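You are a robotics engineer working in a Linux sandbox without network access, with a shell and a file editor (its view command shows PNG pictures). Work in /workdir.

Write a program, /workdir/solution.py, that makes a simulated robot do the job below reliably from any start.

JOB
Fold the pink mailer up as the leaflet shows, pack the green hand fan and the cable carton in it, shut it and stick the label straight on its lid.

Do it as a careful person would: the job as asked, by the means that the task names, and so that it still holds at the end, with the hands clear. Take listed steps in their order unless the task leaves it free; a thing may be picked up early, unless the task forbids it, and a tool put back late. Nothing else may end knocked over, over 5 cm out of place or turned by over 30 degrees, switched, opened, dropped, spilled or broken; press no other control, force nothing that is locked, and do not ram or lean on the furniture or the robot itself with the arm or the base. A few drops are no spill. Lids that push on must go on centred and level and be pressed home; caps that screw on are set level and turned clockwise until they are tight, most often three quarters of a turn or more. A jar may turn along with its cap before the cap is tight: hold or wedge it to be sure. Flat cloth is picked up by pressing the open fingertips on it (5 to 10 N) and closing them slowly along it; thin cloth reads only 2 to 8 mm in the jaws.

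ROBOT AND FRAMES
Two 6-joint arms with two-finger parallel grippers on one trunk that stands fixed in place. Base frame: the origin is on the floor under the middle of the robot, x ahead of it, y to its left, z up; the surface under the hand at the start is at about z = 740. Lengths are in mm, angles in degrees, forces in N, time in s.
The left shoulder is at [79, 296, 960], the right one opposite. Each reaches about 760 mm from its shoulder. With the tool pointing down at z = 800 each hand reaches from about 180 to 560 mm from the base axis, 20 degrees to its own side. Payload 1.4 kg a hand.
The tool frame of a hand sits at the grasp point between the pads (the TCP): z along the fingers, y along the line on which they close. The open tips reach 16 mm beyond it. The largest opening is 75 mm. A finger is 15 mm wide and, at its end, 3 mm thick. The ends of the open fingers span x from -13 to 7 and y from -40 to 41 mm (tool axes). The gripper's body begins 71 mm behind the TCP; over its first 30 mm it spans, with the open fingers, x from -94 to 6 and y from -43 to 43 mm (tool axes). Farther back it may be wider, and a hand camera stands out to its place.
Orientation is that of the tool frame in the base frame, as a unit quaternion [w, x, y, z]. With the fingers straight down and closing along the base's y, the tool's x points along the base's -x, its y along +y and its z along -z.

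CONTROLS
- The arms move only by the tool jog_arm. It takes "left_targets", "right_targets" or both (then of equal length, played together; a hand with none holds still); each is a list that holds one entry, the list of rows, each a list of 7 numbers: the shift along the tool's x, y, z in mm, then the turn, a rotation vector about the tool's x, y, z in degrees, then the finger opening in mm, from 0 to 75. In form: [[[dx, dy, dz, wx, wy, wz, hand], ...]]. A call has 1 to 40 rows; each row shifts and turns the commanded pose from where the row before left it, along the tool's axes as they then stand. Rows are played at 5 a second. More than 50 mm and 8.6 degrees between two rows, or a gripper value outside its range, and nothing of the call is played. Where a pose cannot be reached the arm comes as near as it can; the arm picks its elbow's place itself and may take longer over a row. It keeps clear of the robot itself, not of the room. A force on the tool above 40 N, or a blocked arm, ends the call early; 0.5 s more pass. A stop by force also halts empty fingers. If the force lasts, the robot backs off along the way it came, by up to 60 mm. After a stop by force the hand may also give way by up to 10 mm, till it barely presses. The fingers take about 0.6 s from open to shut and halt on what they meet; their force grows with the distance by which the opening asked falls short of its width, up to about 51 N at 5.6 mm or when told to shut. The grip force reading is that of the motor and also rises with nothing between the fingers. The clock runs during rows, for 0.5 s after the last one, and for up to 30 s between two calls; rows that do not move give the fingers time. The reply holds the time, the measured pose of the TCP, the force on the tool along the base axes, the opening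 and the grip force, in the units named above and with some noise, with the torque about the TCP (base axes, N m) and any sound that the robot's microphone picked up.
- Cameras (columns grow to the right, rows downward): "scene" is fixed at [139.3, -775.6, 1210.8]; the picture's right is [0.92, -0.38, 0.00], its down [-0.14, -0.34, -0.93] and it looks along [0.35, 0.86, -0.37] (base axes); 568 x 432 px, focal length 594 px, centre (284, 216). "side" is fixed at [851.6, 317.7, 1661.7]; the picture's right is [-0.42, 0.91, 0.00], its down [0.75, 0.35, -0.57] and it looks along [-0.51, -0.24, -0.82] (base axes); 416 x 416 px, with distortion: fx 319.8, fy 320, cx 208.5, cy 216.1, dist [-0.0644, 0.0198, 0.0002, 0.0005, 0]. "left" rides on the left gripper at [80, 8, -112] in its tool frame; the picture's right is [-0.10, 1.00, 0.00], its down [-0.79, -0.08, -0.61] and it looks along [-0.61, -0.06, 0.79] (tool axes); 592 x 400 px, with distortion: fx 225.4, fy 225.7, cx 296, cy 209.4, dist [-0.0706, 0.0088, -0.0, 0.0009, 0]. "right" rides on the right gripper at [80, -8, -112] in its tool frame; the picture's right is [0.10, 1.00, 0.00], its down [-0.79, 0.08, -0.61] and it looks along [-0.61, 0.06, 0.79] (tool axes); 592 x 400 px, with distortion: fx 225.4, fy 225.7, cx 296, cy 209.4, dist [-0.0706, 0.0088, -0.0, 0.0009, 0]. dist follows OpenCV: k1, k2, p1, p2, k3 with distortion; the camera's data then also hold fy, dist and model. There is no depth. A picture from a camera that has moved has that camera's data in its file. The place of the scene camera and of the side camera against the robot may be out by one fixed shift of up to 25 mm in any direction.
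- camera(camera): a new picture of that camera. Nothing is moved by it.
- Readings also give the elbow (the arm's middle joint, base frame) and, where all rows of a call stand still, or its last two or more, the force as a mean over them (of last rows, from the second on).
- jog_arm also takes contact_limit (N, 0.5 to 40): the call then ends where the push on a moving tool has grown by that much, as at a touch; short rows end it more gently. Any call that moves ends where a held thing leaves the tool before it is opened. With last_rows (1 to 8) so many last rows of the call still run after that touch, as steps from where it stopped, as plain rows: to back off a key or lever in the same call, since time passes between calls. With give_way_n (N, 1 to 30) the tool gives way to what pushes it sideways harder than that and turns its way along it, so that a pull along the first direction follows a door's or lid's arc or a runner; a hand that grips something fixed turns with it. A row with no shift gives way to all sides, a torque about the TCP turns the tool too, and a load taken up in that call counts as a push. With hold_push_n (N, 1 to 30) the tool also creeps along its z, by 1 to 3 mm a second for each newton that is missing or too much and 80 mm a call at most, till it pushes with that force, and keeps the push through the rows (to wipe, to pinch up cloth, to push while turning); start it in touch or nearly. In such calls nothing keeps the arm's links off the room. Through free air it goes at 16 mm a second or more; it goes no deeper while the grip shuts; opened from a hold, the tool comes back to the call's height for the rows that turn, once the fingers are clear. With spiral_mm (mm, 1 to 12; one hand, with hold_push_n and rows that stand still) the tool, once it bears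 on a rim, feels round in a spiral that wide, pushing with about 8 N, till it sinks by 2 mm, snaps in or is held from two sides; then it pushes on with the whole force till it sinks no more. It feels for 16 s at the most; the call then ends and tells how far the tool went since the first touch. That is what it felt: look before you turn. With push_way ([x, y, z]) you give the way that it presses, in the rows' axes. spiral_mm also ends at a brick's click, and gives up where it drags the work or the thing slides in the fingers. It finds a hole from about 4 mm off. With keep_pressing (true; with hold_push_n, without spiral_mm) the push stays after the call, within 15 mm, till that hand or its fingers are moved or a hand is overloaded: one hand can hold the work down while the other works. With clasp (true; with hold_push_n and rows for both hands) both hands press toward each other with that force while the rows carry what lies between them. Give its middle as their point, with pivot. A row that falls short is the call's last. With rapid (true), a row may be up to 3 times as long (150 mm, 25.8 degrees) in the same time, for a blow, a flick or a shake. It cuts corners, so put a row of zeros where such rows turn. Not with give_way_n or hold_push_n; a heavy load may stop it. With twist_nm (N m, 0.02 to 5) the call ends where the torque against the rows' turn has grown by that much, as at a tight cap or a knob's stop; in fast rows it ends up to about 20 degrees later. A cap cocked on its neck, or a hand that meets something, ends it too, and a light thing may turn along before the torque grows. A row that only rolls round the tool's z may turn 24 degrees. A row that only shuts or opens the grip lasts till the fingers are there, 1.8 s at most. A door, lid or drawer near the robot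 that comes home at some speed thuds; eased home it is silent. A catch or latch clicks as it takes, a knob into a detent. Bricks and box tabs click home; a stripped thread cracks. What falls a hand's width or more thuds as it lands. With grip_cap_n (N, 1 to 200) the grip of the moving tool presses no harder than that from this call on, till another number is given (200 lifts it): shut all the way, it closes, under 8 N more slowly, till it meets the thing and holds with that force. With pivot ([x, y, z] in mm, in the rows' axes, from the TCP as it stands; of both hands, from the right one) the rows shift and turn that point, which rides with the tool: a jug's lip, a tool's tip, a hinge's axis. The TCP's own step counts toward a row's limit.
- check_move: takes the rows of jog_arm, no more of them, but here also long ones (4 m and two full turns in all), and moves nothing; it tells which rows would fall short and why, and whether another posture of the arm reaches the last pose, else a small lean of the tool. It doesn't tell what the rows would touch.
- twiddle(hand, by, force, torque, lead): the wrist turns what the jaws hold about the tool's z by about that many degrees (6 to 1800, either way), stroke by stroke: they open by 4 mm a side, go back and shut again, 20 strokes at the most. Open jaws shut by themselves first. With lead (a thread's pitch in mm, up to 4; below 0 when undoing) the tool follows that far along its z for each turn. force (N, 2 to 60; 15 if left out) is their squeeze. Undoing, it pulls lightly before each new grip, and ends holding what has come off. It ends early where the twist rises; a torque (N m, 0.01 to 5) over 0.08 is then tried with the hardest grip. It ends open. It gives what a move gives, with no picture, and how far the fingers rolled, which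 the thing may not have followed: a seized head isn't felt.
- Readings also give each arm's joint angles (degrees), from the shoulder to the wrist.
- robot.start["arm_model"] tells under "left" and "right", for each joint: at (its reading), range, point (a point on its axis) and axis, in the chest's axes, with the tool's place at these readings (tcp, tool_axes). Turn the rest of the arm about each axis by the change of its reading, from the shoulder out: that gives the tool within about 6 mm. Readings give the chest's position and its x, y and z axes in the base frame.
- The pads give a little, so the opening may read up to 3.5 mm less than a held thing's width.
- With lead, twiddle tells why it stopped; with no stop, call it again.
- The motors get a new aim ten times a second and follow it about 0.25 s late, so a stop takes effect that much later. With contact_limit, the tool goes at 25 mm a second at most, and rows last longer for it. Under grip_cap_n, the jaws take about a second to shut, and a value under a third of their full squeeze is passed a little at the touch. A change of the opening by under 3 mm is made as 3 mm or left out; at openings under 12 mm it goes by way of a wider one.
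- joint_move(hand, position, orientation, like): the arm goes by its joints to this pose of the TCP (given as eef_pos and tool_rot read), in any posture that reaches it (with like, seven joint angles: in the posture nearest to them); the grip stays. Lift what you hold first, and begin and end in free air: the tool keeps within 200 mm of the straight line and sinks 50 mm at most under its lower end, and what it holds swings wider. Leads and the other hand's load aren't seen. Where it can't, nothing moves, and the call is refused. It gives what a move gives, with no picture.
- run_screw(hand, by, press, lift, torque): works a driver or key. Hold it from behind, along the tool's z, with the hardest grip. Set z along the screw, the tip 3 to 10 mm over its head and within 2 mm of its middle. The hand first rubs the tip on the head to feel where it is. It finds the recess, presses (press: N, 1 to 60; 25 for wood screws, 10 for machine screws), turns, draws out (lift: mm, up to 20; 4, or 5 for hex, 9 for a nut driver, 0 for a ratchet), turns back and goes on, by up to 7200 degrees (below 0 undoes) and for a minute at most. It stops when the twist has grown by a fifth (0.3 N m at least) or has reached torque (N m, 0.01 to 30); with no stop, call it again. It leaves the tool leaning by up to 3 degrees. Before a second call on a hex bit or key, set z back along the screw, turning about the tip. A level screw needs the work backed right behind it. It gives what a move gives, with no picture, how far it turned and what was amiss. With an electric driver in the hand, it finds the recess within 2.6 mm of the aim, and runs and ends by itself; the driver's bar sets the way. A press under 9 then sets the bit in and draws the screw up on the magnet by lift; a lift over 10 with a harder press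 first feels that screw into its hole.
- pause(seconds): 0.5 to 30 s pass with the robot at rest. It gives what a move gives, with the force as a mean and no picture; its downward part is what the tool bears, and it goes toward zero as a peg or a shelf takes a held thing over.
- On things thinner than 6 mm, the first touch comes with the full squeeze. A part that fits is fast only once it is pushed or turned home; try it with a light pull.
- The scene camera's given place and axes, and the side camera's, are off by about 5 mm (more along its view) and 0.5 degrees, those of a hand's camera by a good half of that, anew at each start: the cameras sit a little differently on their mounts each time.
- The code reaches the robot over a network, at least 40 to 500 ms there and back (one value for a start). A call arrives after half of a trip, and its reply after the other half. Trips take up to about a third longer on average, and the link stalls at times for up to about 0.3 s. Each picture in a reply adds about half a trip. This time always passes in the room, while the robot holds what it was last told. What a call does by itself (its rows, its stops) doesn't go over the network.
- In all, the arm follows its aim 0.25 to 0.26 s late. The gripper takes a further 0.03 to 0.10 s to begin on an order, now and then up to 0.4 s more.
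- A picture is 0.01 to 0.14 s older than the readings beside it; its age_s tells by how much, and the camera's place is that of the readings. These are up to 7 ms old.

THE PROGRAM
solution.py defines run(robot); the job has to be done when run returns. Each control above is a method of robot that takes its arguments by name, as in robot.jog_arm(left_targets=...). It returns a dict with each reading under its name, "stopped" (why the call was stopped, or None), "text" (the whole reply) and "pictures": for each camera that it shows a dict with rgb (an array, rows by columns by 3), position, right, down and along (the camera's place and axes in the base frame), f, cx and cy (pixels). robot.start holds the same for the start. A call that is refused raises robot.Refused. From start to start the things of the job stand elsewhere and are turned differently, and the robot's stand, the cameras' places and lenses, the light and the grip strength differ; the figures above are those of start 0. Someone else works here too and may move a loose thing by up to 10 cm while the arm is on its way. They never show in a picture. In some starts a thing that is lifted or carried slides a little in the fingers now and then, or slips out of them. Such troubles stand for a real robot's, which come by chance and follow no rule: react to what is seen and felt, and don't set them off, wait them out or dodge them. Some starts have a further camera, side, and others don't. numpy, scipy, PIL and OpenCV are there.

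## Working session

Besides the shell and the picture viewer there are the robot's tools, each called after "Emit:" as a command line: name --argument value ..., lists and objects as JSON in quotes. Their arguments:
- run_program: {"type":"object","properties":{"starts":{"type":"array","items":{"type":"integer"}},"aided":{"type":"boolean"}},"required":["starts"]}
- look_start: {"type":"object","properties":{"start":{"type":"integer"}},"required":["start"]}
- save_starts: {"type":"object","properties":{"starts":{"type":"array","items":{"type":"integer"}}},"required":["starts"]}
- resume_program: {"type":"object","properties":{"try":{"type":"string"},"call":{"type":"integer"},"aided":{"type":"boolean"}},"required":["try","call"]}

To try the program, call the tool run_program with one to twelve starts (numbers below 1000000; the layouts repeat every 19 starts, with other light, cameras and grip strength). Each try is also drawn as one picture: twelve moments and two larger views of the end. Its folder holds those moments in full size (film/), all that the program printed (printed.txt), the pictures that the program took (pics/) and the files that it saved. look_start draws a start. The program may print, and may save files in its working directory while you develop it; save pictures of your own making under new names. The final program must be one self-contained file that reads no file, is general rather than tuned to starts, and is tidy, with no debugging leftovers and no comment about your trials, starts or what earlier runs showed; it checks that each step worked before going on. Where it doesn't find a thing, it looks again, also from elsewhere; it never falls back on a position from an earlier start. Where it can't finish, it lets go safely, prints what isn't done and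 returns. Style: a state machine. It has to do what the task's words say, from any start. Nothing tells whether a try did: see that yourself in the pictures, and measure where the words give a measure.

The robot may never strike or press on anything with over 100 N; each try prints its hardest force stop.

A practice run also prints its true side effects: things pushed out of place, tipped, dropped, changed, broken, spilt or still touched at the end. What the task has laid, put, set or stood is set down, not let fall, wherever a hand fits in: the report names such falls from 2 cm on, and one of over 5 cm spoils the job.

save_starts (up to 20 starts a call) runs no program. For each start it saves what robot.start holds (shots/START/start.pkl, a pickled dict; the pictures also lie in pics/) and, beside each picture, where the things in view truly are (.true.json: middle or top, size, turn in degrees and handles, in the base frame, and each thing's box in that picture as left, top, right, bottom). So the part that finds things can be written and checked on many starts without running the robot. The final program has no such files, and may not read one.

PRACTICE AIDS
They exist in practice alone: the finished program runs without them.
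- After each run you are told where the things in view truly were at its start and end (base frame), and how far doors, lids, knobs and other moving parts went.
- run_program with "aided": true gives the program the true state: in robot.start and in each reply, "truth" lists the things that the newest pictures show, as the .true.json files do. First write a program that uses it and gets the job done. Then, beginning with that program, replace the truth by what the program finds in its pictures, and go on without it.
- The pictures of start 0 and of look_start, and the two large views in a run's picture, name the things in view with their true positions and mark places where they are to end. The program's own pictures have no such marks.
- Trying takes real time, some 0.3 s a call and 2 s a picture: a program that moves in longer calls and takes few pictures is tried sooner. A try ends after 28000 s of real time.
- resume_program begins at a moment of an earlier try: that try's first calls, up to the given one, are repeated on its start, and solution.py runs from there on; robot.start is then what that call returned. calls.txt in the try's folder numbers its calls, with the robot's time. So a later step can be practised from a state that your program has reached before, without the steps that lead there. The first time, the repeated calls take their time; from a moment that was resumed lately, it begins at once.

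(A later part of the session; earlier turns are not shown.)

```bash
cd /workdir; cat p/j_job.py
```

```text
# ---------------------------------------------------------------- the job

class Job(Bench):
    """Each state is a method that does one step, checks it and returns the name of the next state."""

    def __init__(self, robot):
        super().__init__(robot)
        self.table = np.zeros(GRID.shape[:2], bool)
        self.stations = {}
        self.carried = None
        self.pinch = None

    # ------------------------------------------------------------ getting ready

    def survey(self):
        """Look over the table, and learn the errors of the arms and the cameras from the blank's outline."""
        tracker, views = self.tracker, [self.view(name) for name in self.fixed]
        self.feeder, self.things = None, {}
        for w in [LOOKOUTS[0], *CLOSE_LOOKS, LOOKOUTS[1]]:
            for hand in sorted(HANDS, key=lambda h: -SIDE[h] * self.arms.reading(h)[1, 3]):
                self.arms.travel(hand, sided(hand, w), self.surroundings())
                views.append(self.view(hand))
        views += [self.view(name) for name in self.fixed]
        votes = tracker.from_above(views, lambda v: v.evidence('mailer'), CARD)
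        place, share = match_shape(votes, [p.outline for p in PANELS.values()], np.arange(-60, 61, 4), 30)
        tracker.place(place, 30)
        agreeing, due = sum(tracker.update(view, tracker.search([view], 0)) for view in views)
        if share < .8 or agreeing < .6 * due:
            raise Trouble('the mailer is not to be seen')
        things = {name: self.locate(name, views) for name in GOODS}
        self.feeder, self.things = self.locate('label', views), things
        self.plan_work(views)
        return 'clear_table'

    def plan_work(self, views):
        """Map the table and choose where the mailer is to lie: near the robot while the back wall is folded, so that
        the lid is in reach; far enough on the table for the front wall to be held down; farther out for the rest."""
        bare = self.tracker.from_above(views, lambda v: v.table, 0) > .2
        covered = self.footprint([apply(self.box, shape) for shape in PANEL_SHAPES]
                                 + [apply(T, hull) for name, T in self.things.items() for hull in GOODS[name].looks])
        edge = GRID[np.argmax((bare & (norm(GRID - (500, 0)) < 560)).sum(1) > 40), 0, 0]
        self.table = (cv2.morphologyEx(bare | covered, cv2.MORPH_CLOSE, np.ones((13, 13))) > 0) & (GRID[..., 0] > edge)
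        early = [at_edge((-30, 280), 180), HOLD_FLAP]
        self.stations = {'near': self.station(320, early), 'front': self.station(np.clip(edge + 110, 320, 395), early),
                         'far': self.station(371, RIGHT_SIDE_WAYS)}
        print('edge', edge, [T[:2, 3] for T in self.stations.values()])  # dev

    def station(self, x, ways):
        """A pose of the mailer at x, so far to the left that the label's feeder leaves the right hand room for these ways."""
        for y in range(10, 131, 10):
            T = on_table(x, y, 0)
            balls = [arm_balls('right', ik('right', T @ w.mirrored().pose), w.grip) for w in ways]
            balls.append((apply(T, EDGE_POINTS)[None], np.zeros(len(EDGE_POINTS))))
            if min(clearances(*b, [block(self.feeder, *FEEDER)]).min() for b in balls) > 14:
                break
        return T

    @staticmethod
    def footprint(shapes):
        covered = np.zeros(GRID.shape[:2], np.uint8)
        for shape in shapes:
            cv2.fillPoly(covered, [cv2.convexHull(np.int32(cells_of(shape)[:, ::-1]))], 1)
        return covered

    def work_area(self):
        """The cells of the table that the mailer and the left hand will pass over."""
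        stations = list(self.stations.values())
        path = [blend(self.box, stations[0], t) for t in np.linspace(0, 1, 6)]
        area = self.footprint([apply(T, shape) for T in stations + path for shape in PANEL_SHAPES])
        for w in [w.moved(T) for T in stations for w in LOW_WAYS] + [LOW_WAYS[-1].moved(T) for T in path]:
            for *centre, radius in np.vstack([FINGER_BALLS + [0, w.grip / 2, 0, 0], TOOL_BALLS]):
                centre = apply(w.pose, centre)
                if centre[2] - radius < TABLE + 45:
                    cv2.circle(area, cells_of(centre)[::-1].tolist(), int(radius / CELL) + 1, 1, -1)
        return area > 0

    @staticmethod
    def room(name, places, taken):
        """How far a thing is from the taken cells, in each of some places."""
        free = cv2.distanceTransform(np.uint8(~taken), cv2.DIST_L2, 3) * CELL
        rim = np.vstack([dense(hull[::2, :2], 0) for hull in GOODS[name].looks])
        return np.array([free[tuple(cells_of(apply(T, rim)).T)].min() for T in places])

    def graspable(self, name, grasp, T, blocks=()):
        w = grasp.moved(T)
        return self.ease('left', [w, w.moved(shift(z=60))], [*self.surroundings(name), *blocks]) > 4

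    def packing_pose(self, name, T):
        """The thing's frame, turned if it has two like ends, in which it can be taken as it has to be for packing."""
        goods = GOODS[name]
        frames = [T @ pose(rot('z', turn)) for turn in goods.turns]
        box = [Block(b.pose, b.half + 8) for b in mailer_blocks(self.stations['far'], OPEN_BOX)]
        return next((T for T in frames if self.graspable(name, goods.grasp(180, goods.lean), T, box)), None)

    def clear_table(self):
        """Move the goods out of the way of the folding, to where they can be taken for packing."""
        area = self.work_area()
        self.things.update({name: self.locate(name) for name in GOODS if name not in self.things})
        for name in sorted(GOODS, key=lambda name: norm(self.things[name][:3, 3] - shoulder('left'))):
            T = self.things[name]
            if self.room(name, [T], area)[0] < 10 or self.packing_pose(name, T) is None:
                self.park(name, area)
        return 'lift_wing'

    def park(self, name, area):
        goods = GOODS[name]
        options = [goods.grasp(camera, tilt, sideways) for sideways in (0, 8, -8, 15, -15) for tilt in (0, 20, 35) for camera in (180, 0)]
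        for _ in range(3):
            T = self.things[name]
            grasps = [grasp for grasp in options if self.graspable(name, grasp, T)]
            if grasps:
                break
            self.pull(name)
        others = self.footprint([apply(T, hull) for other, T in self.things.items() if other != name for hull in GOODS[other].looks])
        places = [on_table(x, y, yaw) for x in range(230, 620, 20) for y in range(100, 640, 20) for yaw in range(0, 360, 30)]
        room = self.room(name, places, area | ~self.table | (cv2.dilate(others, np.ones((7, 7))) > 0))
        merit = np.minimum(room, 36) - [.03 * distance(T, place) for place in places]
        for i in np.argsort(-merit):
            if room[i] > 0 and self.packing_pose(name, places[i]) is not None:
                for grasp in grasps:
                    if self.graspable(name, grasp, places[i]):
                        print('park', name, places[i][:2, 3], round(yaw_of(places[i])), room[i])  # dev
                        self.pick(name, grasp)
                        self.set_down(places[i])
                        self.sight(name)
                        return
        raise Trouble(f'there is no place to park the {name}')

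    # ------------------------------------------------------------ handling the goods

    def sight(self, name):
        """Measure a thing against the left hand; raises Trouble if it is no longer where it was."""
        before, view = self.things[name], self.view('left')
        self.things[name], share = fit_goods(self.tracker, [view], name, before)
        print('sight', name, round(share, 2), (inv(before) @ self.things[name])[:2, 3])  # dev
        if share < .35 or distance(before, self.things[name]) > 22:
            self.things[name] = self.locate(name)
            raise Trouble(f'the {name} has moved')

    def pull(self, name):
        """Draw a thing nearer with the shut fingers hooked over its far side."""
        goods = GOODS[name]

        def hook(beyond, z, tilt):
            spot = apply(self.things[name], (goods.spot[0] / 2, 0, 0))
            azimuth = azimuth_of(spot - shoulder('left'))
            across = abs(sind(azimuth - yaw_of(self.things[name])))
            out = rot('z', azimuth) @ [goods.width / 2 / max(across, .5) + beyond, 0, z]
            return way(spot + out, lean(azimuth + 180, tilt, azimuth + 90))

        low = goods.looks[-1][:, 2].max() - 11
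        tilt = next((t for t in range(25, 62, 3) if joint_margin(ik('left', hook(22, low - 4, t).pose)) > 3), 60)
        self.arms.travel('left', hook(16, low + 45, tilt), self.obstacles())
        self.sight(name)
        end = hook(-135, 6, max(tilt - 25, 10))
        self.arms.follow({'left': [hook(19, low + 15, tilt), hook(19, low, tilt), hook(-25, 7, tilt), end, hook(-105, 70, tilt - 15)]}, 8)
        self.things[name] = self.locate(name)

    def pick(self, name, grasp):
        goods, arms = GOODS[name], self.arms
        arms.travel('left', grasp.moved(shift(z=60) @ self.things[name]), self.obstacles())
        self.sight(name)
        w = grasp.moved(self.things[name])
        arms.follow({'left': [w.moved(shift(z=35)), w] + [w.gripping(0)] * 7}, 10, grip_cap_n=35)
        if abs(arms.width('left') - goods.width + 1) > 5:
            raise Trouble(f'the fingers have missed the {name}')
        self.carried = name, grasp, self.things.pop(name)
        balls = goods.balls()
        arms.load['left'] = np.c_[apply(inv(grasp.pose), balls[:, :3]), balls[:, 3]]
        arms.follow({'left': [w.gripping(0).moved(shift(z=45))]})

    def carry(self, T, height):
        self.arms.travel('left', self.carried[1].gripping(0).moved(shift(z=height) @ T), self.obstacles(), 30)

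    def put(self, T, height):
        """Set the thing down from above its place, allowing for how far it has slid in the fingers."""
        (name, grasp, _), arms = self.carried, self.arms
        held = arms.where('left') @ inv(grasp.pose)
        seen, share = fit_goods(self.tracker, [self.view('left')], name, held)
        slid = (inv(held) @ seen)[0, 3]
        print('held', name, round(share, 2), (inv(held) @ seen)[:2, 3], round(yaw_of(inv(held) @ seen)))  # dev
        w = grasp.gripping(0).moved(T @ shift(x=-slid * (5 < abs(slid) < 30)))
        arms.follow({'left': [w.moved(shift(z=z)) for z in (height, 15, 0, 0)]}, 10)
        self.carried, arms.load['left'] = None, NO_LOAD
        free = w.gripping(GOODS[name].width + 9)
        arms.follow({'left': [free] * 4 + [free.moved(shift(z=height + 15))]}, 10, grip_cap_n=200)

    def set_down(self, T):
        name = self.carried[0]
        self.carry(T, 45)
        self.put(T, 45)
        self.things[name] = T

    # ------------------------------------------------------------ front wall and back wall

    def edge_height(self, hand, edge):
        T = panel_poses(EYE, self.tracker.angles())[f'{hand} {edge.panel}']
        return apply(T, (edge.spot[0], edge.spot[1] * SIDE[hand], 0))[2]

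    def lift_edge(self, hand, edge, expected):
        """Press a pad against a cut edge and carry the panel up by it, till the fold has taken a set."""
        for _ in range(4):
            rest = self.edge_height(hand, edge)
            if rest > edge.enough:
                return
            rest *= rest > 4
            depth = min(rest, 9)
            push = edge.push * (1 - depth / 20)
            self.approach(hand, Way(shift(z=28) @ edge.way(rest, 0, 10, depth).pose, 50))
            self.do(hand, [Way(shift(z=12) @ edge.way(rest, 0, 8, depth).pose, 50), edge.way(rest, 0, 5, depth),
                           edge.way(rest, push, 0, depth)], 8)
            self.expected = expected
            for rise in (3, 9):
                self.do(hand, [edge.way(rest + rise, push, 0, depth)], 3)
            self.do(hand, [edge.way(rise, push * np.interp(rise, [35, 80], [1, .45]), 0, depth)
                           for rise in np.arange(rest + 11, edge.top + 1, 4)], 8)
            back = [edge.way(.5 * edge.top, .4 * push, 0, depth), Way(edge.way(.35 * edge.top, 0, 14, depth).pose, 50)]
            self.do(hand, back + [back[-1].moved(shift(z=30))])
            self.check(hand)
        if self.edge_height(hand, edge) <= edge.enough:
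            raise Trouble(f'the {hand} {edge.panel} will not come up')

    def lift_wing(self):
        """Bend a wing up, as a handle for the lid."""
        self.bring(self.stations['near'])
        self.hold('right', HOLD_LID)
        self.lift_edge('left', WING_EDGE, {'left wing': 22})
        return 'raise_front_wall'

    def swing_lid(self, wall, top, rest):
        """Take the wing between the pads and swing the lid up about the front wall's fold or the back wall's."""
        swivel = np.clip((self.box[0, 3] - 330) / 5, 0, 14)

        def swung(angle):
            return wing_pinch(**{wall: angle}, swivel=swivel)

        pinch, last = swung(0), swung(.4 * top)
        self.approach('left', under_wing(186, 25, swivel))
        self.do('left', [under_wing(Y, z, swivel) for Y, z in ((180, 3), (140, 3), (128, 20))], 10)
        self.do('left', [Way(pinch.pose @ shift(y=1.5 - grip / 2), grip) for grip in (30, 20, 10)] + [pinch] * 8, grip_cap_n=9)
        if self.arms.width('left') < 1:
            raise Trouble('the fingers have missed the wing')
        self.expected = {wall: rest, 'left wing': 22}
        self.do('left', map(swung, np.linspace(0, top, 7)))
        self.do('left', map(swung, np.linspace(top, .4 * top, 5)))
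        wide = Way(last.pose @ shift(y=15), 40)
        self.do('left', [last.gripping(40), wide, wide, wide.backed(45), wide.backed(45).moved(shift(y=45))], grip_cap_n=200)

    def raise_front_wall(self):
        if self.angle('front') < 15:
            self.bring(self.stations['front'])
            self.hold('right', HOLD_FRONT)
            self.swing_lid('front', 68, 22)
            self.let_go('right')
            self.check('left')
            self.require('front', 15)
        return 'raise_back_wall'

    def raise_back_wall(self):
        if self.angle('back') < 20:
            self.bring(self.stations['near'])
            self.hold('right', HOLD_BASE)
            self.swing_lid('back', 80, 29)
            self.expected['lid'] = 0
            self.check('left')
            self.require('back', 20)
        return 'crease_back_wall'

    def crease_back_wall(self):
        """Fold the back wall far over and press it, so that it springs back to upright."""
        self.bring(self.stations['near'], 14)
        self.hold('right', HOLD_FLAP)
        rest = self.angle('back') + .6 * self.angle('lid')
        self.approach('left', under_lid(rest - 11, 105))
        self.expected = {'back': 86, 'lid': 0, 'left back ear': -15, 'right back ear': -15}
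        self.do('left', [under_lid(a) for a in np.linspace(rest - 11, 135, 11)] + [on_back_wall(135, 3)], 15)
        self.do('left', [on_back_wall(148, 16)])
        self.robot.pause(seconds=6)
< truncated lines 280-291 >
...: -7}
        self.do('left', [start] + [on_front_wall(a, np.interp(a, [30, 60], [4.5, 3])) for a in np.linspace(rest, 135, 14)])
        self.do('left', [on_front_wall(150, 15)])
        self.robot.pause(seconds=6)
        self.do('left', [*map(on_front_wall, (140, 120, 100, 80, 66)), on_front_wall(66).moved(shift(z=35))])
        self.check('left')
        self.require('front', 77)
        return 'fold_right_ears'

    # ------------------------------------------------------------ ears and side walls

    def fold_ears(self, hand):
        for wall in ('front', 'back'):
            ear, upright = f'{hand} {wall} ear', self.angle(wall)
            if self.angle(ear) < 68:
                start = self.angle(ear) - 12
                self.approach(hand, on_ear(wall, upright, start).moved(shift(0, 25, 15)))
                self.expected = {ear: 80} if wall in self.tracker.locked else {ear: 80, wall: upright - 6}
                self.do(hand, [on_ear(wall, upright, a) for a in np.linspace(start, 165, 15)])
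                back = [on_ear(wall, upright, a).moved(shift(z=30 * (wall == 'back'))) for a in (145, 125, 105, 85, 62)]
                self.do(hand, back + [back[-1].backed(50)])
                self.check(hand)
                self.require(ear, 68)

    def fold_right_ears(self):
        self.bring(self.stations['far'], 20)
        if self.holding['left'] is None:
            self.step_aside('right')
        self.hold('left', HOLD_SIDE)
        self.fold_ears('right')
        return 'right_walls'

    def right_walls(self):
        """The ears have drawn their walls outward: push these upright again."""
        self.hold('left', HOLD_SIDE)
        Y = -50 if self.box[1, 3] < 45 else 25
        start = on_front_wall(62, 0, Y).moved(shift(x=-6))
        self.approach('right', start.moved(shift(z=20)))
        self.expected = {'front': 86, 'back': 87}
        self.do('right', [start, *(on_front_wall(*key, Y) for key in ((80, 1), (92, 1), (80, 0))), start, start.moved(shift(z=30))], 5)
        self.approach('right', under_lid(66, 105))
        self.do('right', [*map(under_lid, (66, 80, 88, 88, 80)), under_lid(76, 105)], 8)
        self.check('right')
        self.require('front', 82)
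        self.require('back', 82)
        return 'roll_right_side'

    def roll_side(self, hand):
        """Raise the side wall, roll its inner half over the ears and work its tabs into their slots."""
        clicks = self.arms.clicks
        self.lift_edge(hand, FLAP_EDGE, {f'{hand} top': 14, f'{hand} inner': 5})
        self.approach(hand, FLAP_UP[0].moved(shift(z=25)))
        self.do(hand, FLAP_UP, 10)
        self.do(hand, FLAP_OVER, 8)
        self.do(hand, FLAP_IN, 5)
        self.expected = {f'{hand} {panel}': angle for panel, angle in HALF_ROLLED.items()}
        for _ in range(5):
            self.do(hand, [AT_FOOT.gripping(30)] + [AT_FOOT.gripping(0)] * 6, grip_cap_n=40)
            if self.arms.width(hand) < 12:
                break
        else:
            raise Trouble(f'the {hand} side wall is jammed')
        self.do(hand, [AT_FOOT.gripping(13)] * 4 + [ON_TOP.pushing(0, 0, 0), ON_TOP])
        for _ in range(5):
            self.do(hand, [ON_TOP.gripping(0)] * 7)
            self.do(hand, [ON_TOP] * 4)
            if self.arms.clicks >= clicks + 2:
                break
        self.do(hand, OFF_WALL, 10, grip_cap_n=200)
        if self.arms.clicks < clicks + 2:
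            raise Trouble(f'the tabs of the {hand} side wall have not clicked')
        self.expected = {}
        self.tracker.lock({'front': 88, 'back': 88, **{f'{hand} {panel}': angle for panel, angle in ROLLED.items()}})

    def roll_right_side(self):
        self.hold('left', HOLD_SIDE)
        self.roll_side('right')
        return 'flatten_wing'

    def flatten_wing(self):
        """The wing that served as a handle would stand in the way of the left side wall."""
        self.hold('right', HOLD_WALL)
        self.let_go('left')
        start = on_wing(self.angle('left wing') + 14)
        self.approach('left', start)
        self.expected = {'left wing': -2}
        self.do('left', [start, *map(on_wing, (10, -10, -35, -10, 10, 25))], 8)
        self.check('left')
        if self.angle('left wing') > 10:
            raise Trouble('the left wing is still bent')
        return 'fold_left_ears'

    def fold_left_ears(self):
        self.hold('right', HOLD_WALL)
        self.fold_ears('left')
        return 'roll_left_side'

    def roll_left_side(self):
        self.hold('right', HOLD_WALL)
        self.roll_side('left')
        return 'pack'

    # ------------------------------------------------------------ packing and shutting

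    def in_box(self, name):
        """Whether the thing shows through the box's opening."""
        self.goto('left', OVER_BOX)
        view = self.view('left')
        self.look('left', [view])
        camera, goods = self.tracker.camera(view), GOODS[name]
        opening = silhouette(view.pic, [apply(inv(camera) @ self.box, dense(oblong(-56, 56, 102), 70))])
        shown = (view.evidence(name) > 0)[opening > 0].sum() / goods.mask(view.pic, camera, self.box @ goods.packed).sum()
        print('in box', name, round(shown, 2))  # dev
        return shown > .25

    def pack(self):
        self.step_aside('right', 'left')
        for name, goods in GOODS.items():
            if name not in self.things:
                if self.in_box(name):
                    continue
                self.things[name] = self.locate(name)
            if self.packing_pose(name, self.things[name]) is None:
                self.park(name, self.footprint([apply(self.box, shape * 1.1) for shape in PANEL_SHAPES[:4]]) > 0)
            self.things[name] = self.packing_pose(name, self.things[name])
            self.pick(name, goods.grasp(180, goods.lean))
            self.carry(self.box @ goods.packed, 95)
            self.look('left')
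            self.put(self.box @ goods.packed, 95)
            if not self.in_box(name):
                raise Trouble(f'the {name} is not in the box')
        return 'fold_wings'

    def fold_wings(self):
        for hand in ('right', 'left'):
            wing = f'{hand} wing'
            if self.angle(wing) < 84:
                self.step_aside(OTHER[hand], hand)
                self.hold(OTHER[hand], HOLD_CORNER)
                start = behind_wing(self.angle(wing) - 14)
                self.approach(hand, start.moved(shift(3, 28, 5)))
                self.expected = {wing: 93, 'lid': -3}
                self.do(hand, [start] + [behind_wing(a, 1.5) for a in np.linspace(5, 176, 14)] + [behind_wing(176, 2)] * 3)
                if self.lag(hand) > 22:
                    self.expected[wing] = 45
                self.do(hand, [*map(behind_wing, (160, 140, 120, 105, 90, 75, 62)), behind_wing(62).backed(40)])
                self.let_go(OTHER[hand])
                self.check(hand)
                self.require(wing, 84)
        self.step_aside('left')
        return 'bend_tuck'

    def bend_tuck(self):
        if self.angle('tuck') < 30:
            self.hold('right', HOLD_RIM)
            self.approach('left', tuck_pinch(0, 40).moved(shift(y=100)))
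            self.do('left', [tuck_pinch(0, 40)] + [tuck_pinch(0)] * 7, grip_cap_n=20)
            if self.arms.width('left') < 1:
                raise Trouble('the fingers have missed the tuck')
            wide = tuck_pinch(40, 36)
            self.expected = {'tuck': 40, 'lid': 0}
            self.do('left', [*map(tuck_pinch, np.linspace(0, 80, 7))])
            self.do('left', [tuck_pinch(60), tuck_pinch(40), wide, wide, wide.backed(50)], grip_cap_n=200)
            self.check('left')
            self.require('tuck', 30)
        return 'shut_lid'

    def shut_lid(self):
        """Bend the tuck under, carry the lid down till the tuck is behind the front wall, and press it home."""
        self.hold('right', HOLD_RIM)
        self.goto('left', TUCK_OVER[0].moved(shift(x=6, z=10)))
        self.expected = {'lid': 90, 'tuck': 89}
        self.do('left', TUCK_OVER + toward(TUCK_OVER[-1], LID_DOWN[0], 8), 8)
        lead = self.steer('left', LID_DOWN + LID_DOWN[-1:])
        self.do('left', toward(LID_DOWN[-1].moved(shift(*lead)), LID_HOME[0], 7), 8)
        self.do('left', LID_HOME[1:], 8)
        self.do('left', [on_lid(90, 24, 0), on_lid(90, 24, 0).moved(shift(x=-5, z=60))], 8)
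        self.check('left')
        self.require('lid', 85)
        self.tracker.lock({'back': 90, 'lid': 90, 'tuck': 89, 'left wing': 92, 'right wing': 92})
        return 'peel_label'

    # ------------------------------------------------------------ the label

    def label_grip(self):
        """Tilt and swivel of a pinch that has room at the feeder and over the lid, and where the box has to lie for it."""
        def merit(option):
            grip, box = option
            ways = [label_pinch(*grip, 32).moved(self.feeder @ shift(x=x)) for x in (-36, 0)]
            ways += [label_pinch(*grip).moved(T) for T in (peeled(self.feeder, 20, 20), box @ ON_LID, box @ ON_LID @ shift(-45, 0, 40))]
            moved = distance(box, self.box) + 2 * abs(yaw_of(inv(box) @ self.box))
            return min(self.ease('right', ways, FURNITURE), 8) - abs(grip[1]) / 20 - abs(grip[0] - 32) / 8 - 3 * (moved > 1) - moved / 60
        boxes = [self.box @ pose(rot('z', yaw), (x, y, 0)) for x in (0, 35) for y in (0, -40, -80) for yaw in (0, 12)]
        return max((((tilt, swivel), box) for tilt in (32, 38, 26) for swivel in range(-36, 25, 6) for box in boxes), key=merit)

    def peel_label(self):
        """Take the label by a corner of its free end and roll that corner up, so that it peels off its backing."""
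        arms = self.arms
        grip, box = self.label_grip()
        print('grip', grip, box[:2, 3], round(yaw_of(box)))  # dev
        self.bring(box)
        self.step_aside('right', 'left')
        self.look('right')
        arms.travel('right', label_pinch(*grip, 32).moved(self.feeder @ shift(x=-36)), self.obstacles())
        view = self.view('right')
        label, agreeing = fit_label(view.pic, self.tracker.camera(view), self.feeder)
        print('label', agreeing, (inv(self.feeder) @ label)[:3, 3], to_rotvec((inv(self.feeder) @ label)[:3, :3]))  # dev
        if agreeing < 35:
            self.feeder = self.locate('label')
            raise Trouble('the label has moved')
        self.feeder = label
        arms.follow({'right': [label_pinch(*grip, 32).moved(label @ shift(x=x)) for x in (-30, 3)]}, 8)
        pinch = label_pinch(*grip)
        arms.follow({'right': [label_pinch(*grip, width).moved(label) for width in (22, 12)] + [pinch.moved(label)] * 6}, 8, grip_cap_n=200)
        arms.follow({'right': [pinch.moved(peeled(label, *key)) for key in ((10, 0), (10, 0), (20, 3), (20, 3), (20, 20), (20, 20))]}, 4, 3)
        arms.follow({'right': [pinch.moved(peeled(label, *key)) for key in ((10, 50), (0, 75))]}, 8, 3)
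        self.pinch = pinch
        return 'lay_label'

    def lay_label(self):
        """Hold the label over the lid, set it straight as the other hand's camera sees it, and lay it down."""
        arms, pinch = self.arms, self.pinch
        if pinch is None:
            return 'peel_label'
        self.goto('left', AWAY)
        arms.travel('right', pinch.moved(shift(z=70) @ self.box @ ON_LID), self.obstacles(), 25)
        arms.follow({'right': [pinch.moved(shift(z=35) @ self.box @ ON_LID)]}, 5)
        self.goto('left', OVER_LID)
        view = self.view('left')
        self.look('left', [view])
        camera, held = self.tracker.camera(view), self.tracker.true_pose('right', arms.aim['right']) @ inv(pinch.pose)
        if view.white[silhouette(view.pic, [apply(inv(camera) @ held, dense(LABEL_OUTLINE, 0))]) > 0].mean() < .25:
            self.pinch = None
            raise Trouble('the label is not in the hand')
        seen, agreeing = fit_label(view.pic, camera, held, 6)
        off = inv(held) @ seen if agreeing > 25 else EYE
        print('label held', agreeing, (inv(held) @ seen)[:3, 3], to_rotvec((inv(held) @ seen)[:3, :3]))  # dev
        spot = self.box @ ON_LID @ inv(pose(rot('z', yaw_of(off)), (*off[:2, 3], 0)))
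        arms.follow({'right': [pinch.moved(shift(z=z) @ spot) for z in (35, 35, 15, 6, 0, -3, -3)]}, 5)
        return 'free_label'

    def free_label(self):
        """Hold the label down with the other hand and draw the fingers off it."""
        self.goto('left', on_label(35, 0).moved(shift(z=25)))
        self.do('left', [on_label(35, 0), on_label(35, 0, 8)], 8)
        free = Way(self.tracker.true_pose('right', self.arms.aim['right']) @ shift(y=-4), 10)
        steps = [(0, 0, 0)] * 4 + [(-15, 0, 2), (-35, 0, 8), (-45, 0, 40)]
        self.arms.follow({'right': [free.moved(shift(*self.box[:3, :3] @ step)) for step in steps]}, 5)
        self.pinch = None
        self.do('left', [on_label(35, 0), on_label(35, 0).moved(shift(z=25))])
        return 'press_label'

    def press_label(self):
        self.goto('right', AWAY)
        self.goto('left', on_label(33, 0).moved(shift(z=25)))
        for X in (33, 0, -33):
            self.do('left', [on_label(X, Y, force).moved(shift(z=z)) for Y in (0, 33, -33)
                             for z, force in ((14, 0), (0, 0), (0, 7), (0, 7), (0, 0), (14, 0))], 10)
        self.goto('left', OVER_LID)
        view = self.view('left')
        self.step_aside('left')
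        self.look('left', [view])
        label, agreeing = fit_label(view.pic, self.tracker.camera(view), self.box @ ON_LID)
        off = inv(self.box @ ON_LID) @ label
        print('label on lid', agreeing, off[:3, 3], to_rotvec(off[:3, :3]))  # dev
        if agreeing < 35 or abs(yaw_of(off)) > 6:
            raise Trouble('the label does not lie flat and straight')
        return 'done'

    # ------------------------------------------------------------ after trouble

    def recover(self):
        """Set down what is carried, free the hands, except one that holds the label, and look at the mailer anew."""
        arms, hands = self.arms, HANDS if self.pinch is None else ('left',)
        if self.carried and arms.width('left') > 10:
            self.set_down(self.carried[2])
        self.carried, arms.load['left'] = None, NO_LOAD
        for hand in sorted(hands, key=lambda h: self.holding[h] is not None):
            if self.holding[hand] is None:
                free = Way(arms.where(hand), min(75, arms.width(hand) + 14) if arms.width(hand) > 1 else 0)
                back = [w for w in (free.backed(40), free.backed(40).moved(shift(z=40))) if joint_margin(ik(hand, w.pose)) > 3]
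                arms.follow({hand: [free] * 3 + back}, grip_cap_n=200)
            self.let_go(hand)
        if self.feeder is not None:
            for hand in hands:
                self.goto(hand, ASIDE if self.pinch is None else AWAY)
            self.find_mailer(self.views('left'), 160)
            if self.expected:
                self.check('left')
```

```bash
cd /workdir; cat p/i_bench.py p/e_arms.py p/k_run.py
```

```text
# ---------------------------------------------------------------- what all the steps share

def sided(hand, w):
    return w if hand == 'left' else w.mirrored()


class Bench:
    """The robot at its table: what it knows of the things there, and its common moves."""

    def __init__(self, robot):
        self.robot = robot
        self.tracker = Tracker(robot.start)
        self.arms = Arms(robot, self.tracker)
        self.fixed = [name for name in robot.start['pictures'] if name not in HANDS]
        self.holding = dict.fromkeys(HANDS)
        self.things = {}
        self.feeder = None
        self.expected = {}

    @property
    def box(self):
        return self.tracker.box()

    def angle(self, hinge):
        return self.tracker.angles()[hinge]

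    def surroundings(self, but=None):
        feeder = [block(EYE, (150, -700, TABLE), (1000, 700, TABLE + 80)) if self.feeder is None else block(self.feeder, *FEEDER)]
        return FURNITURE + feeder + [b for name, T in self.things.items() if name != but for b in GOODS[name].blocks(T)]

    def obstacles(self):
        return self.surroundings() + mailer_blocks(self.box, self.tracker.angles())

    def ease(self, hand, ways, blocks):
        """The least room, in degrees to a joint's end or in mm to the blocks, along ways in the room."""
        Q = np.array([ik(hand, w.pose) for w in ways])
        room = joint_margin(Q).min()
        if room < 0:
            return room - 100
        gaps = clearances(*arm_balls(hand, Q, max(w.grip for w in ways)), blocks)
        gaps[:, 0] += 20
        gaps[:, 1:len(FURNITURE)] -= 12
        return min(room, gaps.min())

    # ------------------------------------------------------------ looking

    def view(self, name):
        return View(name, self.robot.camera(camera=name)['pictures'][name], self.arms.reply)

    def views(self, hand):
        """Pictures of the fixed cameras, of the other hand if it is free, and last of this one."""
        return [self.view(name) for name in self.fixed + [OTHER[hand]] * (self.holding[OTHER[hand]] is None) + [hand]]

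    def agrees(self, views):
        agreeing, due = sum(self.tracker.update(view) for view in views)
        return agreeing > max(.6 * due, 20)

    def look(self, hand, views=None):
        """Measure the mailer against a hand; raises Trouble if it is no longer where it was."""
        before = self.box
        self.tracker.drift()
        if not self.agrees(views or [self.view(hand)]):
            self.find_mailer(views or self.views(hand), 120)
        if distance(before, self.box) > 16 or abs(yaw_of(inv(before) @ self.box)) > 8:
            raise Trouble('the mailer has moved')

    def find_mailer(self, views, reach):
        """Fit the mailer where it was, or where it covers the most pink if its edges agree better there."""
        tracker, moved = self.tracker, copy.deepcopy(self.tracker)
        moved.place(moved.search(views, reach), 8)
        here, there = (sum(t.update(view) for view in views)[0] for t in (tracker, moved))
        print('  find', here, there, moved.x[Tracker.BOX] - tracker.x[Tracker.BOX])  # dev
        if there > 1.1 * here:
            tracker.x, tracker.P = moved.x, moved.P

    def check(self, hand):
        """Measure the folds that have been worked on, which may be anywhere up to their expected angles."""
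        views, before = self.views(hand), self.tracker.angles()
        for hinge, angle in self.expected.items():
            self.tracker.expect(hinge, angle)
        trial = copy.deepcopy(self.tracker)
        trial.drift()
        for view in views:
            trial.update(view)
        for hinge, angle in self.expected.items():
            self.tracker.expect(hinge, trial.scan(views, hinge, min(before[hinge], angle) - 9, max(before[hinge], angle) + 16))
        self.look(hand, views)
        self.expected = {}

    def require(self, hinge, least):
        if self.angle(hinge) < least:
            self.expected = {hinge: self.angle(hinge)}
            raise Trouble(f'the {hinge} fold stands at {self.angle(hinge):.0f} degrees')

    def locate(self, name, views=()):
        """Find the label or one of the goods, from more and more places."""
        hand = 'right' if name == 'label' else 'left'
        views = list(views) or self.views(hand)
        for w in [None] + LOOKOUTS:
            if w:
                self.arms.travel(hand, sided(hand, w), self.obstacles())
                views = views[-3:] + [self.view(hand)]
            found = find_label(self.tracker, views) if name == 'label' else find_goods(self.tracker, views, name)
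            if found is not None:
                return found
        raise Trouble(f'the {name} is not to be seen')

    # ------------------------------------------------------------ moving about the mailer

    def placed(self, hand, w):
        """A way of the left hand in the mailer's frame, as it is for this hand in the room."""
        return sided(hand, w).moved(self.box)

    def goto(self, hand, w):
        self.arms.travel(hand, self.placed(hand, w), self.obstacles())

    def approach(self, hand, w):
        self.goto(hand, w)
        self.look(hand)

    def do(self, hand, ways, step=12., **options):
        self.arms.follow({hand: [self.placed(hand, w) for w in ways]}, step, **options)

    def steer(self, hand, ways):
        """Go through ways one by one, each led by as much as the loaded arm has lagged before."""
        lead = np.zeros(3)
        for w in ways:
            w = self.placed(hand, w)
            self.arms.follow({hand: [w.moved(shift(*lead))]}, 8)
            lag = apply(w.pose, TIP) - apply(self.arms.where(hand), TIP)
            lead = np.clip(lead + .7 * lag, -25, 25)
        return lead

    def lag(self, hand):
        """How far the fingertips have stayed behind their command."""
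        return norm(apply(self.arms.aim[hand], TIP) - apply(self.arms.reading(hand), TIP))

    def hold(self, hand, w):
        """Press the mailer down; a way with open fingers first shuts them on a wall."""
        if self.holding[hand] is w:
            return
        self.let_go(hand)
        self.approach(hand, Way(shift(z=62 if w.grip else 25) @ w.pose, w.grip))
        self.holding[hand] = w
        if w.grip:
            self.do(hand, [Way(shift(z=50) @ w.pose, w.grip), Way(w.pose, w.grip)] + [Way(w.pose)] * 7 + [w.gripping(0)], 10, grip_cap_n=30)
            if self.arms.width(hand) < 1:
                raise Trouble(f'the {hand} hand has missed the wall')
        else:
            self.do(hand, [Way(shift(z=-1) @ w.pose), w], 10)

    def let_go(self, hand):
        held, self.holding[hand] = self.holding[hand], None
        if held is not None:
            here = Way(self.arms.where(hand))
            wide = here.gripping(max(held.grip - 4, 0))
            ways = [here, wide, wide, wide, wide.moved(shift(z=65))] if held.grip else [here, here.moved(shift(z=30))]
            self.arms.follow({hand: ways}, grip_cap_n=200)

    def step_aside(self, *hands):
        for hand in hands:
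            self.let_go(hand)
        for hand in hands:
            self.goto(hand, ASIDE)

    def bring(self, goal, slack=9.):
        """Have the mailer lie at this pose."""
        for _ in range(4):
            off = inv(goal) @ self.box
            if max(abs(off[0, 3]), abs(off[1, 3]) / 2, 2 * abs(yaw_of(off))) < slack:
                return
            self.drag(goal)
        raise Trouble('the mailer will not slide into place')

    def edge_spots(self, hand):
        """Where a fingertip can press sideways against the mailer."""
        if f'{hand} outer' in self.tracker.locked:
            return [(0, 115), (30, 115), (-30, 115)]
        poses = panel_poses(EYE, self.tracker.angles())
        return [(X, Y) for panel, spots in EDGE_SPOTS.items() for X, Y in spots
                if apply(poses[f'{hand} {panel}'], (X, Y * SIDE[hand], 0))[2] < 7]

    def drag(self, goal):
        """Slide the mailer toward a pose, clamped between two fingertips that face each other."""
        def best(hand, spot):
            options = [sided(hand, at_edge(spot, camera, 3.5)) for camera in (180, 205, 230, 255, 155)]
            path = [blend(self.box, goal, t) for t in np.linspace(0, 1, 5)]
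            return max(((min(15, self.ease(hand, [w.moved(T) for T in path], self.surroundings())), w) for w in options),
                       key=lambda option: option[0])

        pairs = [(best('left', a), best('right', b)) for a in self.edge_spots('left') for b in self.edge_spots('right') if a[0] == b[0]]
        print('ease', [[round(e) for e, _ in p] for p in pairs])  # dev
        if not pairs:
            raise Trouble('the mailer offers no edges to slide it by')
        fingers = {h: w for h, (_, w) in zip(HANDS, max(pairs, key=lambda pair: min(pair[0][0], pair[1][0])))}

        def off(hand, out, up):
            return Way(self.box @ shift(0, out * SIDE[hand], up) @ fingers[hand].pose)

        for hand in HANDS:
            self.let_go(hand)
        for hand in HANDS:
            self.arms.travel(hand, off(hand, 10, 30), self.obstacles())
            self.look(hand)
        path = [blend(self.box, goal, t) for t in np.linspace(0, 1, 7)]
        self.arms.follow({h: [off(h, 9, 8), off(h, 8, -3), w.moved(path[0])] for h, w in fingers.items()}, 8)
        self.arms.follow({h: [w.moved(T) for T in path] for h, w in fingers.items()}, 12)
        self.tracker.place((*goal[:2, 3], yaw_of(goal)), 7)
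        lead = dict.fromkeys(HANDS, np.zeros(3))
        for _ in range(4):
            lags = [(goal @ w.pose - self.arms.where(h))[:2, 3] for h, w in fingers.items()]
            lags = [np.array([lag[0], np.mean(lags, 0)[1], 0]) for lag in lags]
            if max(map(norm, lags)) < 4:
                break
            lead = {h: lead[h] + lag for h, lag in zip(HANDS, lags)}
            self.arms.follow({h: [w.moved(shift(*lead[h]) @ goal)] for h, w in fingers.items()}, 6)
        here = {h: Way(self.arms.where(h)) for h in HANDS}
        self.arms.follow({h: [w.moved(shift(0, 8 * SIDE[h], up)) for up in (0, 35)] for h, w in here.items()})
        self.find_mailer(self.views('left'), 40)

# ---------------------------------------------------------------- motion

ARM_GUARD = 25.


class Arms:
    """Moves the hands through true poses, by way of the tracker's model of the arms' errors."""

    def __init__(self, robot, tracker):
        self.robot, self.tracker = robot, tracker
        self.reply = robot.start
        self.aim = {h: read_pose(self.reply, h) for h in HANDS}
        self.grip = {h: float(np.clip(self.reply[h + '_width'], 0, 75)) for h in HANDS}
        self.load = dict.fromkeys(HANDS, NO_LOAD)
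        self.clicks = 0

    def reading(self, hand):
        return read_pose(self.reply, hand)

    def where(self, hand):
        return self.tracker.true_pose(hand, self.reading(hand))

    def width(self, hand):
        return self.reply[hand + '_width']

    def balls(self, hand):
        return arm_balls(hand, ik(hand, self.where(hand)), self.grip[hand], self.load[hand])

    def aim_for(self, hand, w):
        """The command that gives the way's pose, led beyond it so that the soft joints exert its force."""
        T = self.tracker.command(hand, w.pose)
        if not w.force.any():
            return T
        q = ik(hand, T)
        point = apply(T @ inv(w.pose), w.point)
        torque = np.array([axis @ np.cross(point - origin, w.force) for origin, axis, _ in chain(hand, q)])
        return fk(hand, q + np.degrees(torque / 1000 / JOINT_STIFFNESS))

    def rows(self, aims, step=15., turn=5.):
        """Rows of at most so much that lead one hand or both through lists of (aim, opening)."""
        aims = {h: [(self.aim[h], 0)] + aims[h] for h in aims}
        rows = {h: [] for h in aims}
        for legs in zip(*[zip(a, a[1:]) for a in aims.values()]):
            moves = [inv(A) @ B for (A, _), (B, _) in legs]
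            n = int(max(max(norm(D[:3, 3]) / step, norm(to_rotvec(D[:3, :3])) / turn) for D in moves)) + 1
            for hand, ((A, _), (B, grip)) in zip(aims, legs):
                rows[hand] += [(blend(A, B, (i + 1) / n), grip) for i in range(n)]
        return rows

    def follow(self, ways, step=15., turn=5., **options):
        """Straight moves through the ways of one hand or both."""
        self.play(self.rows({h: [(self.aim_for(h, w), w.grip) for w in ways[h]] for h in ways}, step, turn), **options)

    def travel(self, hand, w, blocks, step=40.):
        """Go to a way on a path that keeps clear of the blocks and of the other arm."""
        centres, radii = self.balls(OTHER[hand])

        def gaps(Q):
            return clearances(*arm_balls(hand, Q, w.grip, self.load[hand]), blocks, (centres, radii + ARM_GUARD))

        start, goal = ik(hand, self.tracker.true_pose(hand, self.aim[hand])), ik(hand, w.pose)
        if joint_margin(goal) < 0:
            raise Trouble(f'the {hand} arm cannot reach that far')
        if gaps(goal)[0, -1] < -ARM_GUARD:
            raise Trouble(f'the {OTHER[hand]} arm is in the way')
        path = [ik(hand, self.tracker.command(hand, fk(hand, q))) for q in find_path(hand, start, goal, gaps)]
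        rows = [(self.aim[hand], w.grip)] * 2 if w.grip < self.grip[hand] - 5 else []
        for a, b in zip(path, path[1:]):
            fine = [fk(hand, q) for q in np.linspace(a, b, 11)]
            moves = [inv(A) @ B for A, B in zip(fine, fine[1:])]
            n = int(10 * max(max(norm(D[:3, 3]) / step, norm(to_rotvec(D[:3, :3])) * 5 / step) for D in moves)) + 1
            rows += [(fk(hand, q), w.grip) for q in [*np.linspace(a, b, n + 1)[1:], b]]
        self.play({hand: rows + rows[-1:]})

    def play(self, rows, **options):
        """Send (aim, opening) rows; raises Trouble if the robot ends them early."""
        for hand in rows:
            if min(joint_margin(ik(hand, T)) for T, _ in rows[hand]) < -2:
                raise Trouble(f'the {hand} arm cannot make that move')
        done = 0
        while done < max(map(len, rows.values())):
            targets = {}
            for hand in rows:
                steps = []
                for T, grip in rows[hand][done:done + 40]:
                    D = inv(self.aim[hand]) @ T
                    steps.append([*map(float, D[:3, 3]), *map(float, to_rotvec(D[:3, :3])), float(grip)])
                    self.aim[hand], self.grip[hand] = T, grip
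                targets[hand + '_targets'] = [steps]
            self.reply = self.robot.jog_arm(**targets, **options)
            self.clicks += self.reply['text'].count('click')
            stop = self.reply['stopped'] or 'out of reach' * ('out of reach' in self.reply['text'])
            if not stop:
                done += 40
                continue
            meant, self.aim = self.aim, {h: self.reading(h) for h in HANDS}
            slip = re.search(r'row (\d+) .*held thing left', stop)
            if not slip or any(len(self.load[h]) for h in rows):
                raise Trouble(f'the move was stopped: {stop}')
            done += int(slip[1])
            self.play(self.rows({h: [rows[h][done - 1] if h in rows else (meant[h], self.grip[h])] for h in HANDS}))


STATES = ('survey', 'clear_table', 'lift_wing', 'raise_front_wall', 'raise_back_wall', 'crease_back_wall', 'crease_front_wall',
          'fold_right_ears', 'right_walls', 'roll_right_side', 'flatten_wing', 'fold_left_ears', 'roll_left_side', 'pack',
          'fold_wings', 'bend_tuck', 'shut_lid', 'peel_label', 'lay_label', 'free_label', 'press_label')
TRIES = 4


def work(job, state):
    """Run the states; one that meets trouble is tried again. Returns the state at which the work has ended."""
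    failures = Counter()
    while state != 'done' and failures[state] < TRIES:
        try:
            state = getattr(job, state)()
        except (Trouble, job.robot.Refused) as trouble:
            print(f'{state}: {trouble}')
            failures[state] += 1
            try:
                job.recover()
            except (Trouble, job.robot.Refused) as trouble:
                print(f'while recovering: {trouble}')
    return state


def run(robot):
    state = work(Job(robot), STATES[0])
    if state == 'done':
        print('The mailer is folded, packed, shut and labelled.')
    else:
        print('Not done:', ', '.join(name.replace('_', ' ') for name in STATES[STATES.index(state):]))
```

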